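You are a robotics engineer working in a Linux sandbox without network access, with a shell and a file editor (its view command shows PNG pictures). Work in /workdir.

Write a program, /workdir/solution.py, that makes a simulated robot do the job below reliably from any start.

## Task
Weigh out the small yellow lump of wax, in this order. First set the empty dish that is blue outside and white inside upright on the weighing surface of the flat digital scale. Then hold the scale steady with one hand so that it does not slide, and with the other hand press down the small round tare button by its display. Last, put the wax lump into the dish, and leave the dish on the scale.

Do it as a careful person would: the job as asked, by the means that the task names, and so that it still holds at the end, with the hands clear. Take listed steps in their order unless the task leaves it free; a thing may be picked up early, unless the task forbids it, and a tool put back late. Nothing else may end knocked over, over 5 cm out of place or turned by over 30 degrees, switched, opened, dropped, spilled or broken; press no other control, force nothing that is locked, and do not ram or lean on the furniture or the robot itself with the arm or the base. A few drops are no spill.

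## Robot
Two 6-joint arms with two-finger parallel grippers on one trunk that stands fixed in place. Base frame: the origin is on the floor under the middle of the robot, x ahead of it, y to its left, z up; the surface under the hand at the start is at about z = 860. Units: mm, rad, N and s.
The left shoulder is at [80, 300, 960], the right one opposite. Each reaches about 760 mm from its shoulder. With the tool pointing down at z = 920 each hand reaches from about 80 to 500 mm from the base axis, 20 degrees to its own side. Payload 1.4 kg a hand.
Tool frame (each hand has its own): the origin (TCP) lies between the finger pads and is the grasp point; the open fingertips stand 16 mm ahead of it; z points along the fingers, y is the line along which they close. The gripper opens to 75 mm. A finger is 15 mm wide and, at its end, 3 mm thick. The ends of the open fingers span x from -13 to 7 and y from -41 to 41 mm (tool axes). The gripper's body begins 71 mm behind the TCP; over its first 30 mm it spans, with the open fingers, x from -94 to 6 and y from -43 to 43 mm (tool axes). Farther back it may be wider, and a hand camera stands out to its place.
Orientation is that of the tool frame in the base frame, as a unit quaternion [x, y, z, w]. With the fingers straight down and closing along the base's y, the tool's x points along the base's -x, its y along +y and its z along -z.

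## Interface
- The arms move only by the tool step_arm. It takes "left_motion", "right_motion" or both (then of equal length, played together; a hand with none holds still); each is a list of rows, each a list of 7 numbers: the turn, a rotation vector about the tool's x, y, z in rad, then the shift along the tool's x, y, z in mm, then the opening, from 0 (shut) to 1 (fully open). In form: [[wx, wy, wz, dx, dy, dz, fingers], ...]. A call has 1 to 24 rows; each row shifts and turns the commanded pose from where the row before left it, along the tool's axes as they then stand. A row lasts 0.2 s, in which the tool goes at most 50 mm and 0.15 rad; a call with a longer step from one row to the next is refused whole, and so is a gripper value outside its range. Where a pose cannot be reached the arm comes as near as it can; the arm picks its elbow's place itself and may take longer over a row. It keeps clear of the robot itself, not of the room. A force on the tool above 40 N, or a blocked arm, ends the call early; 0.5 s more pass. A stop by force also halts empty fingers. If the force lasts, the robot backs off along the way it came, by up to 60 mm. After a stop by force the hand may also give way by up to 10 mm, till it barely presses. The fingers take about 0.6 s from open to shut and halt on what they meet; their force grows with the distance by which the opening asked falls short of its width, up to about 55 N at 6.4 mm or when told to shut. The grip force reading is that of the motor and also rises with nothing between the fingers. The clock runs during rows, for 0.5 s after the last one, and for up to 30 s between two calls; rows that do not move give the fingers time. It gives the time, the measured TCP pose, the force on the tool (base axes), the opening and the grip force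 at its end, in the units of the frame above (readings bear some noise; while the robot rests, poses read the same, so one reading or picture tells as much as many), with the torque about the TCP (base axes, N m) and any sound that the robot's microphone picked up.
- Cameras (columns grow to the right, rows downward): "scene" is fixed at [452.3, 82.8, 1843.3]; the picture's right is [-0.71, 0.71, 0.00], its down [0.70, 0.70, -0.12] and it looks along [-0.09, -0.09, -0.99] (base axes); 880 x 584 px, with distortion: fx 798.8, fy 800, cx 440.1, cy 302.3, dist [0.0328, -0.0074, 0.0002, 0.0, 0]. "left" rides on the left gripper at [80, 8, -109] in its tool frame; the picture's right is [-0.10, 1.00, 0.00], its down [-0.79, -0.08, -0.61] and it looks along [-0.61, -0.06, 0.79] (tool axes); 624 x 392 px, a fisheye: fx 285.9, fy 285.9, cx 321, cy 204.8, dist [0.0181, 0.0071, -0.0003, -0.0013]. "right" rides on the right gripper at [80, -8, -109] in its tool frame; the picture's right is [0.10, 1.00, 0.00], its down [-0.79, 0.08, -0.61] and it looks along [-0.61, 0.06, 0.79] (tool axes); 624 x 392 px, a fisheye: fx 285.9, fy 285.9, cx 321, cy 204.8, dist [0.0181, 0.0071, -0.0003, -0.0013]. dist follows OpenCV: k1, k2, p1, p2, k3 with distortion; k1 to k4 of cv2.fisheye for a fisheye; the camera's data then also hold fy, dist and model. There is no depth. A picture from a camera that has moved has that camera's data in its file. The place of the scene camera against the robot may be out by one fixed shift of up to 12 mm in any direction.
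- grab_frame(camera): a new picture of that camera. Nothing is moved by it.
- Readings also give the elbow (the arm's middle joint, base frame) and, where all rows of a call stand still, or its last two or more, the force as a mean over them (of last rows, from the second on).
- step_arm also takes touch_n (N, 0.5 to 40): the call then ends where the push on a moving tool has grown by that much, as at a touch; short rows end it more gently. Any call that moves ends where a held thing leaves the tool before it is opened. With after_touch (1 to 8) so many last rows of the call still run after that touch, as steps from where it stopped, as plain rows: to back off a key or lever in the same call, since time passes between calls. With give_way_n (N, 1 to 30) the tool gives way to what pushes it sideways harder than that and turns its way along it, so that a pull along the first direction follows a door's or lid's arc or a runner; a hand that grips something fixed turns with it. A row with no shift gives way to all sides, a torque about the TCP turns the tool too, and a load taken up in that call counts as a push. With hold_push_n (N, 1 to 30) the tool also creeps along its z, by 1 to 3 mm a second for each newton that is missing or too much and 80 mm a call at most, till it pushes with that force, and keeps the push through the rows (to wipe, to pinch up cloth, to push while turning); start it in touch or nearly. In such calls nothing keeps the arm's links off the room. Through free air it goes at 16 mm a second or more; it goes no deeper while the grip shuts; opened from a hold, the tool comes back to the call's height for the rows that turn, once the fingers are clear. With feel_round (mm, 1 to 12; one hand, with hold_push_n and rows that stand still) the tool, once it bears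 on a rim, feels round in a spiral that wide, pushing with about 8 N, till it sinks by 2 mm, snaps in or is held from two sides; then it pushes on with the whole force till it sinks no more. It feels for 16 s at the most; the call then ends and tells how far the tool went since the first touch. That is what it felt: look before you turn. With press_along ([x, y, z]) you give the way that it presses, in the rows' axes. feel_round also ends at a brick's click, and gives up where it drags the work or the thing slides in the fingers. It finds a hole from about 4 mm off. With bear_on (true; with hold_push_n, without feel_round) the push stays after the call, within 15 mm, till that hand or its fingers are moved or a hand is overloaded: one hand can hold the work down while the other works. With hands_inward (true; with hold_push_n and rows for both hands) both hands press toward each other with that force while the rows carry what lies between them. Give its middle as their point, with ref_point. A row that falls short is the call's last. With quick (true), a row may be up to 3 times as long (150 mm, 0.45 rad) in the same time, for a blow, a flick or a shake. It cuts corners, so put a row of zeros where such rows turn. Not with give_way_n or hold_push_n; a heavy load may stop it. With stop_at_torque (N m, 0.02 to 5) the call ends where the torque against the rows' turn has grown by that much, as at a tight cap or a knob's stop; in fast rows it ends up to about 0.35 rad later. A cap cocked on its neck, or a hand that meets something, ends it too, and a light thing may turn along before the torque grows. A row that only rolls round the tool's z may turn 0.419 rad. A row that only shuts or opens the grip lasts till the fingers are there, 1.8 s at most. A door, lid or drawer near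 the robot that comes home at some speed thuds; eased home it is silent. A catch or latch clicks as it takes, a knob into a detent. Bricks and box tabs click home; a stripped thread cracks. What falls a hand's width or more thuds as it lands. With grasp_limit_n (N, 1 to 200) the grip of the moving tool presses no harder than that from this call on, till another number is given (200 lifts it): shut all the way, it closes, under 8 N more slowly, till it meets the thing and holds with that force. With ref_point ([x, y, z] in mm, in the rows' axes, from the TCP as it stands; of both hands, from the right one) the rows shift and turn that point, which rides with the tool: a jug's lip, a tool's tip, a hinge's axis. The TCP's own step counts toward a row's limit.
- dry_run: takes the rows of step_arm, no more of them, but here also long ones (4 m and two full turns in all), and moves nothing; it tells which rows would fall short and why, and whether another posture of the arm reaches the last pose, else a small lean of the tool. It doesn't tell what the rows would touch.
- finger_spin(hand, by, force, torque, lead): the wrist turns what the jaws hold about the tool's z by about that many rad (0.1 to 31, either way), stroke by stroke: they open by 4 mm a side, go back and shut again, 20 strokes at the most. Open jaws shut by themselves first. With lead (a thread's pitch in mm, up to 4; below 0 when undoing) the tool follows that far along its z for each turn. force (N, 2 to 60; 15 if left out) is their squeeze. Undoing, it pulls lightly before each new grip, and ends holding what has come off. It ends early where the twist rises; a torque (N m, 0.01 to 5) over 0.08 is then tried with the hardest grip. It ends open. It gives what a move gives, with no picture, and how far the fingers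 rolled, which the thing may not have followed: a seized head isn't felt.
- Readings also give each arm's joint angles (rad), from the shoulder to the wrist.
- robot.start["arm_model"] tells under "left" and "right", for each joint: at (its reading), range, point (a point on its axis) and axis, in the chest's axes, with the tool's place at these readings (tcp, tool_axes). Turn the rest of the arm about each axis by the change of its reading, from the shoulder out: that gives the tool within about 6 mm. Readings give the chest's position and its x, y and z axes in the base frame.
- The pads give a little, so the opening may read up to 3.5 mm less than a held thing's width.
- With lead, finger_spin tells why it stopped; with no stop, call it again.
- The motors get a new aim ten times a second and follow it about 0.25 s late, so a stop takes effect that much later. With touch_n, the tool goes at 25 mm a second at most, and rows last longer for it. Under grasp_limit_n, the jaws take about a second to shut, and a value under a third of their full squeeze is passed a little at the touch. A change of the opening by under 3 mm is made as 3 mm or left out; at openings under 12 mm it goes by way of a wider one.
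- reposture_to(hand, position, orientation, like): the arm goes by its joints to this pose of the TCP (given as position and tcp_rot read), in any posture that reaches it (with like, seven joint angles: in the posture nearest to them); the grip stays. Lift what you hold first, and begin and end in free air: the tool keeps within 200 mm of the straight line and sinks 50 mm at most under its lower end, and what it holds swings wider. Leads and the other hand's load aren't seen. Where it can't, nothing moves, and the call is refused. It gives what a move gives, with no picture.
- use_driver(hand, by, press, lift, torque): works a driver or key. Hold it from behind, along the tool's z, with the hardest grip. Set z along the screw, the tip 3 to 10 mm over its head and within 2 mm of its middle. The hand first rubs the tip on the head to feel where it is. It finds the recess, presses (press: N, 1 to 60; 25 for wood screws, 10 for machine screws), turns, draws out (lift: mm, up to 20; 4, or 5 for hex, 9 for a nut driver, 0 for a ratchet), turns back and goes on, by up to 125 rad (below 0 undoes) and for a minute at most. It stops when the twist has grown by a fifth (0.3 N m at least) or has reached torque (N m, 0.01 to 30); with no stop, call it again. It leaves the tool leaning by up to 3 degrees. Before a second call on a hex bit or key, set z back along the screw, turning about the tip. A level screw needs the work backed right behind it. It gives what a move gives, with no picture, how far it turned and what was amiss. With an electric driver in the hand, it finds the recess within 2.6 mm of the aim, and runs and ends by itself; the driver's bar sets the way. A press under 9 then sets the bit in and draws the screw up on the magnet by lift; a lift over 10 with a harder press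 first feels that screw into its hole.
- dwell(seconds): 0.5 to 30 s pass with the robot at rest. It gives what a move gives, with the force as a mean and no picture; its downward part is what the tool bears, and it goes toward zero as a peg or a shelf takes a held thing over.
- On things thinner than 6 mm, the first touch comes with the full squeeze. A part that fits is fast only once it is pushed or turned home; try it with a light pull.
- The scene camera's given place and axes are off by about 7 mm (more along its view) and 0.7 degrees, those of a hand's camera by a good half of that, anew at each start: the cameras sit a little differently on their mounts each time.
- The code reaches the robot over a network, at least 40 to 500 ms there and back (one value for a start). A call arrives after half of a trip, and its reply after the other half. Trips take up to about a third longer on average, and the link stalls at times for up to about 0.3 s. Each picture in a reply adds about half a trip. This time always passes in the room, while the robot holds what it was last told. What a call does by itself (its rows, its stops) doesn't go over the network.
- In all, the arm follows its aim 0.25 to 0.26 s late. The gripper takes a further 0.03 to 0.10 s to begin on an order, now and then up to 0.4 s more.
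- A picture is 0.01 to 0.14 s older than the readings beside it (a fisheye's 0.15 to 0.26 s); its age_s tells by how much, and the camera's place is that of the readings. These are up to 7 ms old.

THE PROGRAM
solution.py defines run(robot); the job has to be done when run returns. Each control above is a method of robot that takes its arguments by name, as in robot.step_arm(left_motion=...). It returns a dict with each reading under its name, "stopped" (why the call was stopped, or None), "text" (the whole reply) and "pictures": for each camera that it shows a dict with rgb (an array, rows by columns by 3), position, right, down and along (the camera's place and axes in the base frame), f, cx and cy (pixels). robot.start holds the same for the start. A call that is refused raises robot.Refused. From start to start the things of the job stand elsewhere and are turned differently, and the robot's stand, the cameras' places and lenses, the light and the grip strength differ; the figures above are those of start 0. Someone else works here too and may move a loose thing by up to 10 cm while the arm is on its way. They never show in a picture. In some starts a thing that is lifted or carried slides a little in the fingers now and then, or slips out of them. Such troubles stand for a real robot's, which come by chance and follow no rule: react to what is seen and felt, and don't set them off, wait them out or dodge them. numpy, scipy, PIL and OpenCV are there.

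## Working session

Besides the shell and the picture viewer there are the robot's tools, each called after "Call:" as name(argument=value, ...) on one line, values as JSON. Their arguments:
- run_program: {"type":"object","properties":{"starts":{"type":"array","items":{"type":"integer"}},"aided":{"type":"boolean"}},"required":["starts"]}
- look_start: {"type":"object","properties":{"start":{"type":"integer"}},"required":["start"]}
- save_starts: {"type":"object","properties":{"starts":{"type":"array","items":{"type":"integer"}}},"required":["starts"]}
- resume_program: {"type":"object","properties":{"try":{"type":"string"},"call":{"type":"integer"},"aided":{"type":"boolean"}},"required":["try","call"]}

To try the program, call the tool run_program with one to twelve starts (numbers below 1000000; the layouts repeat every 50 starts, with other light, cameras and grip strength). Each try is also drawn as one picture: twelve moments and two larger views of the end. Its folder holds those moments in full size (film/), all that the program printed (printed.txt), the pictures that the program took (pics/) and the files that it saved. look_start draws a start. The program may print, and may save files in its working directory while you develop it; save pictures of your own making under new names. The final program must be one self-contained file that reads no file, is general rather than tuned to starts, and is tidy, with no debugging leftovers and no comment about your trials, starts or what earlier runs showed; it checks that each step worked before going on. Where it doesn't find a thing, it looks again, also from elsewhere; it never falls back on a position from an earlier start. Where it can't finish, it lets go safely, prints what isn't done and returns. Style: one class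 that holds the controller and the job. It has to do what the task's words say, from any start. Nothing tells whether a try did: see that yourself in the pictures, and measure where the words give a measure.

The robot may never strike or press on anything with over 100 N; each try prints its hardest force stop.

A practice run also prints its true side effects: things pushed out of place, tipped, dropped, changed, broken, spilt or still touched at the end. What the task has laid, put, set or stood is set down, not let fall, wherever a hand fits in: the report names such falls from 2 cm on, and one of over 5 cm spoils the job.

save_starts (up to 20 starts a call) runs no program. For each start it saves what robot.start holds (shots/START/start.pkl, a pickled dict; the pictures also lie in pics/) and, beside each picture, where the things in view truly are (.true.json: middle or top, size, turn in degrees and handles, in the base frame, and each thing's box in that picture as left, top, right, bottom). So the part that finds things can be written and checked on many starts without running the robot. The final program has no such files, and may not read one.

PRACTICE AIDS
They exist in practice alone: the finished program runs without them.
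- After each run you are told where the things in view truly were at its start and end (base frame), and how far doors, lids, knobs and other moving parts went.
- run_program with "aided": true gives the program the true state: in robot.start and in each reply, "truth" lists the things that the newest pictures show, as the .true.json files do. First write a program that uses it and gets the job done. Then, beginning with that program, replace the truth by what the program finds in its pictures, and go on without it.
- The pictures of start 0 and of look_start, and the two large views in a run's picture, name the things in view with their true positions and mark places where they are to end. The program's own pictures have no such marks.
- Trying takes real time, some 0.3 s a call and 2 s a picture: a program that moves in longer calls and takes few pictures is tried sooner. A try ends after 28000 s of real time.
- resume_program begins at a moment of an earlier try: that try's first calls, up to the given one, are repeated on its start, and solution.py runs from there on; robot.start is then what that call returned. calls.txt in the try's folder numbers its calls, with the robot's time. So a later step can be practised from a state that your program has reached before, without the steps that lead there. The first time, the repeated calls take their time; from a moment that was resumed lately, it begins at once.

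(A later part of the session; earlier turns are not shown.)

View /workdir/viz/a.png

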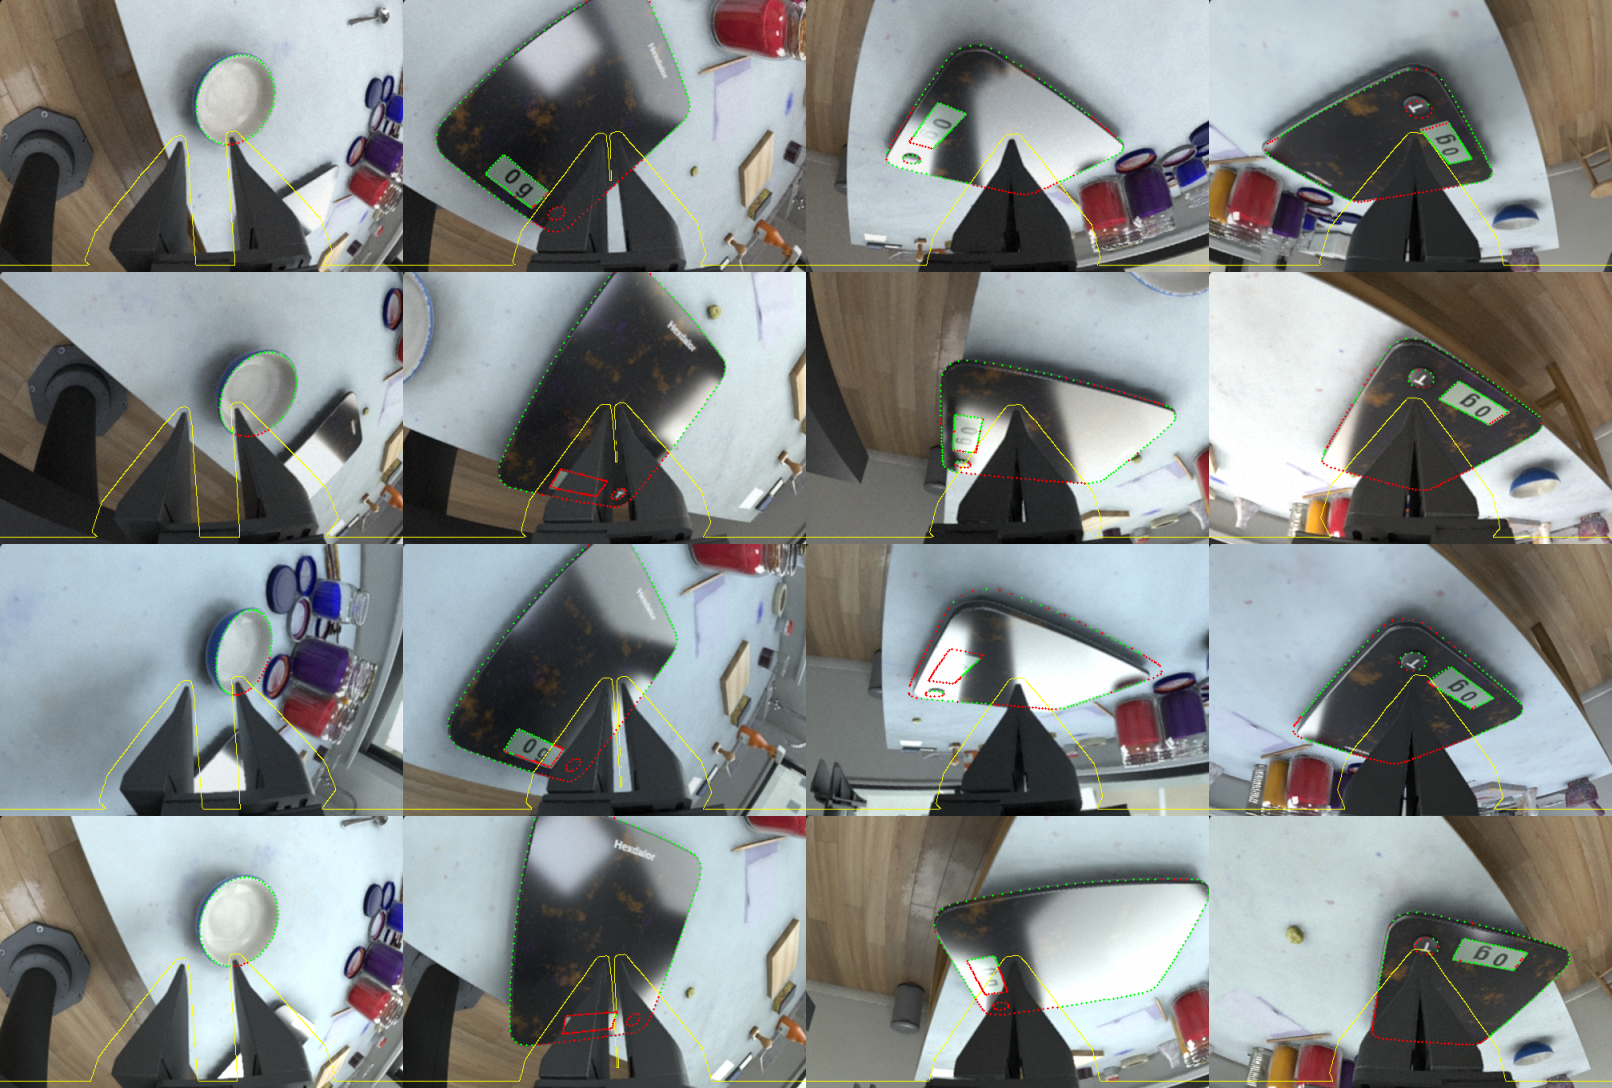

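```bash
cd /workdir; ls; ls dev viz runs 2>/dev/null | head -120; cat dev/v1.py
```

```text
dev
pics
runs
shots
solution.py
start0
viz
dev:
cam.py
exp1_body.py
exp2.py
exp3.py
exp4.py
exp5.py
exp_head.py
exp_pre.py
kin.py
mont.py
show.py
summ.py
t1.py
t2.py
t3.py
t4.py
v0.py
v1.py

runs:
003_start5
004_start3
005_start13
005_start19
005_start20
005_start8
006_start8
007_start8

viz:
a.png
avg.npy
b.png
sc0.png
sc12.png
sc18.png
sc24.png
sc6.png
from types import SimpleNamespace
import cv2
import numpy as np
from scipy import ndimage
from scipy.spatial.transform import Rotation

UP = np.array([0.0, 0.0, 1.0])
TABLE_Z = 860.0

# The scale, in its own frame: origin in the middle of the glass, y away from the display.
SCALE_HALF = np.array([85.0, 110.0])
SCALE_HEIGHT = 18.0
SCALE_CORNER = 20.0
GLASS = 5.0
DISPLAY = np.array([0.0, -86.0, 0.0])
DISPLAY_HALF = np.array([30.0, 12.0])
BUTTON = np.array([55.0, -86.0, 3.0])
BUTTON_RADIUS = 9.0
PAN = np.array([0.0, 18.0, 0.0])
DISH_RADIUS = 40.6
DISH_HEIGHT = 30.0


def turn(vector):
    return Rotation.from_rotvec(vector).as_matrix()


def turn_of(matrix):
    return Rotation.from_matrix(matrix).as_rotvec()


def unit(vector):
    return vector / np.linalg.norm(vector, axis=-1, keepdims=True)


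def make_view(picture):
    axes = Rotation.from_matrix(np.array([picture[k] for k in ("right", "down", "along")], float).T)
    rgb = np.ascontiguousarray(picture["rgb"], np.uint8)
    log = np.log(rgb.astype(np.float32) + 40)
    r, g, b = cv2.split(log)
    tones = cv2.merge([(r + g + b) / 3, g - (r + b) / 2, r - b])
    view = SimpleNamespace(
        rgb=rgb, tones=tones, at=np.array(picture["position"], float), axes=axes.as_matrix(),
        focal=np.array([picture["f"], picture.get("fy", picture["f"])]),
        middle=np.array([picture["cx"], picture["cy"]]),
        dist=np.array(picture["dist"], float), fisheye=picture["model"] == "fisheye")
    view.free = np.ones(rgb.shape[:2], np.uint8)
    return view


def project(view, points):
    x, y, z = np.moveaxis((points - view.at) @ view.axes, -1, 0)
    d = view.dist
    if view.fisheye:
        r = np.hypot(x, y) + 1e-9
        t = np.minimum(np.arctan2(r, z), 1.6)
        k = t * np.polyval([d[3], d[2], d[1], d[0], 1], t * t) / r
        flat = np.stack([x * k, y * k], -1)
    else:
        x, y = x / np.maximum(z, 1), y / np.maximum(z, 1)
        r2 = np.minimum(x * x + y * y, 1.5)
        k = np.polyval([d[4], d[1], d[0], 1], r2) + 2 * (d[2] * y + d[3] * x)
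        flat = np.stack([x * k + d[3] * r2, y * k + d[2] * r2], -1)
    return flat * view.focal + view.middle


def rays(view, pixels):
    matrix = np.array([[view.focal[0], 0, view.middle[0]], [0, view.focal[1], view.middle[1]], [0, 0, 1]])
    undistort = cv2.fisheye.undistortPoints if view.fisheye else cv2.undistortPoints
    flat = undistort(np.asarray(pixels, float).reshape(-1, 1, 2), matrix, view.dist).reshape(-1, 2)
    return unit(np.c_[flat, np.ones(len(flat))]) @ view.axes.T


def sample(image, pixels, how=cv2.INTER_LINEAR):
    pixels = np.asarray(pixels, np.float32)
    grid = pixels[None] if pixels.ndim == 2 else pixels
    values = cv2.remap(image, grid, None, how, borderMode=cv2.BORDER_REPLICATE)
    return values[0] if pixels.ndim == 2 else values


def seen(view, pixels):
    inside = ((pixels > 3) & (pixels < np.array(view.free.shape[::-1]) - 4)).all(-1)
    return inside & (sample(view.free, pixels, cv2.INTER_NEAREST) > 0)


def outline(middle, half, corner, spacing):
    """Points and outward normals round a rectangle with rounded corners."""
    points, normals = [], []
    inner = np.asarray(half, float) - corner
    for quarter, sign in enumerate(([1, 1], [-1, 1], [-1, -1], [1, -1])):
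        out = np.array([np.cos(quarter * np.pi / 2), np.sin(quarter * np.pi / 2)])
        along = np.array([-out[1], out[0]])
        length = 2 * abs(along @ inner)
        for s in steps(length, spacing):
            points.append(out * (abs(out @ inner) + corner) + along * length * (s - 0.5))
            normals.append(out)
        for s in steps(corner * np.pi / 2, spacing):
            normals.append(out * np.cos(s * np.pi / 2) + along * np.sin(s * np.pi / 2))
            points.append(inner * sign + corner * normals[-1])
    zeros = np.zeros(len(points))
    return np.c_[points, zeros] + middle, np.c_[normals, zeros]


def steps(length, spacing):
    count = int(round(length / spacing))
    return (np.arange(count) + 0.5) / max(count, 1)


def edge_model(parts):
    """Join (points, normals, sign, name) parts; sign 1 is brighter outside, -1 inside, 0 either."""
    return SimpleNamespace(
        points=np.vstack([p[0] for p in parts]), normals=np.vstack([p[1] for p in parts]),
        sign=np.concatenate([np.broadcast_to(p[2], len(p[0])) for p in parts]),
        part=np.concatenate([[p[3]] * len(p[0]) for p in parts]))


def scale_edges(eye):
    """The scale's edges as they show from eye (in the scale's frame)."""
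    points, normals = outline(np.zeros(3), SCALE_HALF, SCALE_CORNER, 6)
    near = np.sum((eye - points) * normals, 1) > 0
    points[near, 2] -= GLASS
    return edge_model([
        (points, normals, near.astype(int), "outline"),
        (*outline(DISPLAY, DISPLAY_HALF, 0, 3), -1, "display"),
        (*outline(BUTTON, [BUTTON_RADIUS] * 2, BUTTON_RADIUS, 5), 0, "button")])


def dish_edges(eye):
    return edge_model([(*outline(np.zeros(3), [DISH_RADIUS] * 2, DISH_RADIUS, 4), -1, "outline")])


SCALE = SimpleNamespace(edges=scale_edges, contrast=np.diag([1.0, 1.5, 1.0]), brighter=np.array([1.0, 2.0, 0.0]))
DISH = SimpleNamespace(edges=dish_edges, contrast=np.diag([0.25, 0.0, 1.0]), brighter=np.array([0.1, 0.0, 1.0]))


def edge_distances(tones, kind):
    """Distance to the nearest edge: 16 maps by the way it brightens, then 8 by direction alone."""
    fine = cv2.merge([cv2.GaussianBlur(c, (0, 0), s) for c, s in zip(cv2.split(tones), (0.8, 1.2, 1.2))])
    gy, gx = np.gradient(fine, axis=(0, 1))
    cx, cy = gx @ kind.contrast, gy @ kind.contrast
    spread, skew = np.sum(cx * cx - cy * cy, -1), 2 * np.sum(cx * cy, -1)
    angle = np.arctan2(skew, spread) / 2
    angle += np.pi * (np.cos(angle) * (gx @ kind.brighter) + np.sin(angle) * (gy @ kind.brighter) < 0)
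    size = np.hypot(spread, skew) ** 0.5
    floor = np.clip(2 * np.median(size), 0.006, 0.017)
    size = np.minimum(size / floor * 100, 20000)
    edges = cv2.Canny((size * np.cos(angle)).astype(np.int16), (size * np.sin(angle)).astype(np.int16),
                      100, 170, L2gradient=True) > 0
    edges &= (size > 1.25 * cv2.GaussianBlur(size, (0, 0), 3)) | (size > 600)
    maps = [cv2.distanceTransform((~edges | (np.cos(angle - k * np.pi / 8) < 0.93)).astype(np.uint8), cv2.DIST_L2, 5)
            for k in range(16)]
    return np.array(maps + [np.minimum(maps[k], maps[k + 8]) for k in range(8)])


def edge_slots(outward, sign):
    """Which of the distance maps holds edges with these normals in the picture."""
    k = np.round(np.arctan2(outward[:, 1], outward[:, 0]) / (np.pi / 8)).astype(int)
    return np.where(sign == 0, 16 + k % 8, (k + 8 * (sign < 0)) % 16)


def fit(view, kind, at, yaw, spread, pivot=None, tries=2):
    """Lay a thing's edges on the picture. spread: doubt in x, y, z, the camera's two leans and yaw."""
    pivot = at if pivot is None else pivot
    spread = np.array(spread, float)
    model = kind.edges((view.at - at) @ turn(yaw * UP))
    maps = edge_distances(view.tones, kind)
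    height, width = maps.shape[1:]
    stack = maps.reshape(-1, width)

    def pixels(guesses, points):
        x = guesses * spread
        level = points @ turn(np.outer(yaw + x[:, 5], UP)).transpose(0, 2, 1) + (at - pivot + x[:, :3])[:, None]
        return project(view, pivot + level @ turn(x[:, 3:] * [1, 1, 0]).transpose(0, 2, 1))

    def slots_at(guess):
        here, along, out = (pixels(guess[None], model.points + step)[0]
                            for step in (0, np.cross(UP, model.normals), model.normals))
        across = (along - here)[:, ::-1] * [1, -1]
        return edge_slots(across * np.sign(np.sum(across * (out - here), 1))[:, None], model.sign)

    def gaps(guesses, slots):
        uv = pixels(guesses, model.points)
        return sample(stack, uv + np.outer(slots, [0, height])), seen(view, uv)

    def score(guesses, slots, reach):
        gap, visible = gaps(guesses, slots)
        match = np.where(visible, np.maximum(1 - gap / reach, 0), 0.3)
        return match.mean(1) - 0.003 * np.sum(guesses ** 2, 1)

    random = np.random.default_rng(0)
    best = []
    for _ in range(tries):
        crowd, slots = random.normal(size=(1500, 6)), slots_at(np.zeros(6))
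        for reach, size, rounds in ((12, 250, 10), (7, 150, 14), (4, 80, 16), (2.5, 40, 30)):
            marks = score(crowd, slots, reach)
            order = np.argsort(-marks)[:size]
            crowd, marks = crowd[order], marks[order]
            for _ in range(rounds):
                a, b, c = random.integers(size, size=(3, size))
                leaders = np.argsort(-marks)[c // 5]
                trial = crowd + random.uniform(0.2, 0.8, (size, 1)) * (crowd[a] - crowd[b])
                trial += random.uniform(0, 0.6, (size, 1)) * (crowd[leaders] - crowd)
                new = score(trial, slots, reach)
                crowd[new > marks] = trial[new > marks]
                marks = np.maximum(marks, new)
            slots = slots_at(crowd[marks.argmax()]) if reach <= 4 else slots
        best.append((marks.max(), crowd[marks.argmax()], slots))
    mark, guess, slots = max(best, key=lambda b: b[0])
    gap, visible = (v[0] for v in gaps(guess[None], slots))
    x = guess * spread
    share = {name: float(np.sum((gap < 1.5) & visible & (model.part == name)) / np.sum(model.part == name))
             for name in np.unique(model.part)}
    return SimpleNamespace(at=at + x[:3], yaw=yaw + x[5], lean=turn(x[3:] * [1, 1, 0]), pivot=pivot, share=share,
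                           mark=mark, uv=pixels(guess[None], model.points)[0], ok=(gap < 1.5) & visible)


def top_view(view, z, middle, half, pitch):
    """The plane at height z as seen from above, with the place of each cell."""
    x, y = np.meshgrid(*(np.arange(m - h, m + h, pitch) for m, h in zip(middle, half)))
    places = np.stack([x, y, np.full_like(x, z)], -1)
    uv = project(view, places)
    return sample(view.tones, uv), seen(view, uv), places


def sweep(view, kind, z, yaws, count, reach=2.5, middle=(540.0, 0.0), half=(400.0, 620.0), pitch=2.0):
    """The likeliest places and turns of a thing on the table, best first."""
    tones, visible, places = top_view(view, z, middle, half, pitch)
    match = np.where(visible, np.maximum(1 - edge_distances(tones, kind) / reach, 0), 0.15).astype(np.float32)
    model = kind.edges(1000 * UP)
    pad = int(np.linalg.norm(model.points, axis=1).max() / pitch) + 2
    match = np.pad(match, ((0, 0), (pad, pad), (pad, pad)))
    rows, columns = visible.shape
    totals = []
    for yaw in yaws:
        cells = np.round(model.points @ turn(yaw * UP).T / pitch).astype(int) + pad
        slots = edge_slots(model.normals @ turn(yaw * UP).T, model.sign)
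        totals.append(sum(match[k, r:r + rows, c:c + columns] for k, (c, r, _) in zip(slots, cells)) / len(slots))
    total, turns = np.max(totals, 0), np.argmax(totals, 0)
    peaks = np.argwhere((total == ndimage.maximum_filter(total, 15)) & (total > 0.2))
    peaks = sorted(map(tuple, peaks), key=lambda p: -total[p])[:count]
    return [(places[p], yaws[turns[p]], total[p]) for p in peaks]


TIP = np.array([7.0, 0.0, 15.0])
FINGER = np.array([[8, -1, 17], [8, 4, 17], [8, 11, -8], [8, 30, -52], [8, 30, -66], [8, -1, -66],
                   [-6, -1, 17], [-6, 4, 17], [-30, -1, -30], [-85, -1, -60], [-85, 30, -60]], float)


def hide_fingers(view, tcp, axes, gap):
    for side in (-1, 1):
        corners = (FINGER + [0, gap / 2, 0]) * [1, side, 1]
        lines = corners[:, None, None] + np.linspace(0, 1, 9)[:, None] * (corners[None, :, None] - corners[:, None, None])
        pixels = np.round(project(view, tcp + lines @ axes.T)).astype(np.int32)
        cv2.polylines(view.free, list(pixels.reshape(-1, 9, 2)), False, 0, 3)
    view.free[-60:] = 0
    view.free[:] = ~ndimage.binary_fill_holes(view.free == 0)


def tip_pixel(view, near):
    """The end of the dark finger near that pixel, if it stands out from a light ground."""
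    left, top = np.round(near).astype(int) - 24
    patch = cv2.resize(view.rgb[top:top + 48, left:left + 48].max(2).astype(np.float32), None, fx=4, fy=4)
    ground, finger = np.median(patch[:40]), np.percentile(patch[-24:], 10)
    if ground < 1.7 * finger + 15:
        return None
    labels, _ = ndimage.label(patch < (ground + finger) / 2)
    rows, columns = np.nonzero(labels == np.bincount(labels[-1][labels[-1] > 0]).argmax())
    if rows.min() < 8 or np.ptp(columns[rows < rows.min() + 32]) > 48:
        return None
    return np.array([left + (columns[rows < rows.min() + 6].mean() + 0.5) / 4, top + rows.min() / 4]) - 0.5


def camera_shift(view, tcp, axes, gap):
    """By how much the camera's given place is out (tool axes), judged by the two fingertips."""
    across = axes[:, 1] * (gap + 2)
    tips = [tip_pixel(view, project(view, tcp + axes @ TIP + side * across)) for side in (-0.5, 0.5)]
    if any(tip is None for tip in tips):
        return None
    sights = rays(view, tips)
    lengths = np.linalg.lstsq(np.c_[-sights[0], sights[1]], across, rcond=None)[0]
    miss = np.linalg.norm(lengths[1] * sights[1] - lengths[0] * sights[0] - across)
    shift = TIP - (view.at + lengths @ sights / 2 - tcp) @ axes
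    return shift if miss < 2.5 and np.linalg.norm(shift) < 13 else None
```

```bash
cd /workdir; cat dev/kin.py; cat dev/exp_head.py; cat dev/cam.py dev/mont.py dev/show.py; cat dev/t4.py
```

```text
import numpy as np, cv2, pickle
from scipy.spatial.transform import Rotation as Rot
def rv(v): return cv2.Rodrigues(np.asarray(v,float))[0]
def logr(R): return Rot.from_matrix(R).as_rotvec()
J=[0,1,3,4,5,6]
class Arm:
    def __init__(s,m,chest):
        s.at=np.array(m['at'])[J]; s.rng=np.array(m['range'])[J]
        s.pt=np.array(m['point'])[J]+chest; s.ax=np.array(m['axis'])[J]; s.ax/=np.linalg.norm(s.ax,axis=1)[:,None]
        s.p0=np.array(m['tcp'])+chest
        u,_,vt=np.linalg.svd(np.array(m['tool_axes']).T); s.R0=u@vt
    def fk(s,q,jac=False):
        R=np.eye(3);t=np.zeros(3);A=[];P=[]
        for i in range(6):
            A.append(R@s.ax[i]);P.append(R@s.pt[i]+t)
            Q=rv(s.ax[i]*(q[i]-s.at[i]))
            t=t+R@(s.pt[i]-Q@s.pt[i]);R=R@Q
        p=R@s.p0+t;R=R@s.R0
        if jac:
            A=np.array(A);P=np.array(P)
            return p,R,np.vstack([np.cross(A,p-P).T,A.T])
        return p,R
    def ik(s,p,R,q=None,margin=0.03):
        q=np.array(s.at if q is None else q,float)
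        for k in range(60):
            pp,RR,Jm=s.fk(q,True)
            e=np.r_[p-pp,200*logr(R@RR.T)]
            if np.abs(e).max()<0.05: break
            Jm[3:]*=200
            dq=np.linalg.solve(Jm.T@Jm+100*np.eye(6),Jm.T@e)
            dq*=min(1,0.3/np.abs(dq).max())
            q=np.clip(q+dq,s.rng[:,0]+margin,s.rng[:,1]-margin)
        return q,np.abs(e).max()
def toolR(az,tilt,roll=0):
    # fingers lean forward by tilt toward azimuth az; roll about the fingers
    return rv([0,0,az])@rv([0,-tilt,0])@np.diag([-1.,1,-1])@rv([0,0,roll])
LOG=[];MOV=[]
D=np.radians
class X:
    def __init__(s,robot):
        np.set_printoptions(precision=2,suppress=True,linewidth=200)
        s.robot=robot;st=s.r=robot.start
        s.T={t['name']:t for t in st.get('truth',[])}
        s.arms={h:Arm(st['arm_model'][h],np.array(st['chest position'])) for h in ('left','right')}
        s.cmd={h:(s.arms[h].p0,s.arms[h].R0) for h in s.arms}
    def pose(s,h): return np.array(s.r[h+'_position']),Rot.from_quat(s.r[h+'_tcp_rot']).as_matrix()
    def q(s,h): return np.array(s.r[h+'_joint angles'])[J]
    def go(s,h,p,R,g,tag,step=30,tail=0,**kw):
        p=np.array(p,float);p0,R0=s.cmd[h]; w=logr(R0.T@R)
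        n=int(max(1,np.ceil(np.linalg.norm(p-p0)/step),np.ceil(np.linalg.norm(w)/0.12)))
        out=[[*map(float,w/n),*map(float,(R0@rv(w*i/n)).T@(p-p0)/n),g] for i in range(n)]+[[0,0,0,0,0,0,g]]*tail
        q0=s.q(h)
        r=s.r=s.robot.step_arm(**{h+'_motion':out},**kw); s.cmd[h]=(p,R)
        pp,RR=s.pose(h);qc,e=s.arms[h].ik(p,R,s.q(h),0)
        if tag[0]=='!': print(tag,'t',r['time_s'],'p',pp,'err',pp-p,'F',r[h+'_force'],r[h+'_finger_gap'],r['stopped'] or '')
        for l in r['text'].split('\n'):
            if l.split(':')[0] not in r or 'sound' in l: print('    ##',l)
        MOV.append((tag,h,p,R,qc,{k:v for k,v in r.items() if k!='pictures'}))
        return r
    def snap(s,c,tag):
        r=s.robot.grab_frame(camera=c); LOG.append((tag,{k:v for k,v in s.r.items() if k!='pictures'},r)); return r
    def save(s): pickle.dump((LOG,MOV),open('log.pkl','wb'))
import numpy as np, cv2, pickle, json
class Cam:
    def __init__(s,p):
        s.rgb=np.asarray(p['rgb']); s.pos=np.array(p['position'],float)
        u,_,vt=np.linalg.svd(np.array([p['right'],p['down'],p['along']],float).T); s.R=u@vt
        s.K=np.array([[p['f'],0,p['cx']],[0,p.get('fy',p['f']),p['cy']],[0,0,1.]]); s.d=np.array(p['dist'],float); s.fish=p['model']=='fisheye'
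    def pix(s,C):
        x,y,z=C[...,0],C[...,1],C[...,2];d=s.d
        if s.fish:
            r=np.hypot(x,y)+1e-9;t=np.arctan2(r,z);t2=t*t
            k=t*(1+t2*(d[0]+t2*(d[1]+t2*(d[2]+t2*d[3]))))/r;a,b=x*k,y*k
        else:
            z=np.maximum(z,1);x=x/z;y=y/z;r2=np.minimum(x*x+y*y,2);k=1+r2*(d[0]+r2*(d[1]+r2*d[4]))
            a=x*k+2*d[2]*x*y+d[3]*(r2+2*x*x);b=y*k+d[2]*(r2+2*y*y)+2*d[3]*x*y
        return np.stack([a*s.K[0,0]+s.K[0,2],b*s.K[1,1]+s.K[1,2]],-1)
    def proj(s,P): return s.pix((np.asarray(P,float)-s.pos)@s.R)
    def ray(s,uv):
        uv=np.asarray(uv,float).reshape(-1,1,2)
        n=(cv2.fisheye.undistortPoints(uv,s.K,s.d) if s.fish else cv2.undistortPoints(uv,s.K,s.d)).reshape(-1,2)
        v=np.c_[n,np.ones(len(n))];return v/np.linalg.norm(v,axis=1)[:,None]
    def plane(s,uv,z):
        v=s.ray(uv)@s.R.T; return s.pos+v*((z-s.pos[2])/v[:,2])[:,None]
    def sample(s,P):
        uv=s.proj(P).astype(np.float32); return cv2.remap(s.rgb,uv[...,0],uv[...,1],cv2.INTER_CUBIC)
def load(i):
    d=pickle.load(open(f'/workdir/shots/{i}/start.pkl','rb'));T={}
    for c in ['scene','left','right']:
        for t in json.load(open(f'/workdir/shots/{i}/pics/000_{c}.true.json'))['things']: T.setdefault(t['name'],t)
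    return d,T
import pickle,sys,numpy as np,cv2
def mont(ims,cols,path,scale=1):
    ims=[cv2.resize(i,None,fx=scale,fy=scale,interpolation=cv2.INTER_AREA if scale<1 else cv2.INTER_CUBIC) for i in ims]
    h=max(i.shape[0] for i in ims);w=max(i.shape[1] for i in ims)
    rows=(len(ims)+cols-1)//cols
    M=np.zeros((rows*h,cols*w,3),np.uint8)
    for k,i in enumerate(ims):
        M[k//cols*h:k//cols*h+i.shape[0],k%cols*w:k%cols*w+i.shape[1]]=i
    cv2.imwrite(path,M[...,::-1])
if __name__=='__main__':
    for b in range(0,30,6):
        ims=[]
        for i in range(b,b+6):
            d=pickle.load(open(f'shots/{i}/start.pkl','rb'))
            im=d['pictures']['scene']['rgb'].copy()
            cv2.putText(im,str(i),(10,30),0,1,(255,0,0),2)
            ims.append(im)
        mont(ims,2,f'viz/sc{b}.png',0.9)
import sys,glob;sys.path.insert(0,'dev')
from cam import *;from mont import mont
ims=[]
for t,r,g in pickle.load(open(sys.argv[1]+'/log.pkl','rb'))[0][1:]:
    c,p=list(g['pictures'].items())[0]
    im=(p['rgb'][20:290,110:514] if c!='scene' else p['rgb'][160:430,130:534]).copy();cv2.putText(im,f'{t}',(10,30),0,1,(255,0,0),2);ims.append(im)
mont(ims,5,'viz/a.png',float(sys.argv[2]) if len(sys.argv)>2 else 0.8)
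import sys,time,pickle;sys.path.insert(0,'dev')
from v1 import *
from mont import mont
np.set_printoptions(precision=1,suppress=True,linewidth=200)
def rd(r,h): return np.array(r[h+'_position']),Rotation.from_quat(r[h+'_tcp_rot']).as_matrix(),r[h+'_finger_gap']
L=pickle.load(open('runs/003_start5/log.pkl','rb'))
for t,r,g in L[:4]: print(t,camera_shift(make_view(g['pictures']['left']),*rd(r,'left')))
ims=[];rng=np.random.default_rng(1)
for s in [8,19,20,13]:
    L=pickle.load(open(f'runs/005_start{s}/log.pkl','rb'))[0];sh={}
    for tag,r,g in L:
        h=list(g['pictures'])[0]
        if tag in('d0','d1','w0','w1','w2'):
            c=camera_shift(make_view(g['pictures'][h]),*rd(r,h));print(s,tag,c,end='; ')
            if c is not None: sh.setdefault(h,c)
    print()
    if s==8: L=L+[('T'+a,b,c) for a,b,c in pickle.load(open(f'runs/007_start8/log.pkl','rb'))[0][1:9]]
    for tag,r,g in L:
        if tag=='park': T={t['name']:t for t in g['truth']}
        if tag not in('d0','d1','p0','h0','h1','b0','b1','Tl'): continue
        h=list(g['pictures'])[0];v=make_view(g['pictures'][h]);p,R,gap=rd(r,h);v.at+=R@sh.get(h,np.zeros(3));hide_fingers(v,p,R,gap)
        o=T['weighing dish' if tag[0]=='d' else 'pigment scale'];at=np.array(o['centre'])+UP*o['size'][2]/2;yaw=np.radians(o['yaw']);t0=time.time()
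        f=fit(v,DISH if tag[0]=='d' else SCALE,at+np.r_[rng.normal(size=2)*12,0],yaw,[14,14,7,.04,.04,.05*(tag[0]!='d')],p+R@TIP)
        tip=(p+R@TIP-f.at)@turn(f.yaw*UP)
        print(s,tag,'lean',np.degrees(turn_of(f.lean))[:2],'yaw %.1f'%np.degrees(f.yaw-yaw),'tip err',tip@turn(yaw*UP).T+at-p-R@TIP if tag!='Tl' else ('TIP',tip),np.array(list(f.share.values()))*10,'%.2f %.1fs'%(f.mark,time.time()-t0))
        im=v.rgb.copy();im[(cv2.Canny(v.free*255,10,20)>0)]=(255,255,0)
        for q,ww in zip(f.uv,f.ok): cv2.circle(im,tuple(np.round(q).astype(int)),1,(0,255,0) if ww else (255,0,0),-1)
        if tag not in('b0','Tl','d0','h0'): ims.append(im[:340,60:564])
mont(ims,4,'viz/a.png',.8)
```

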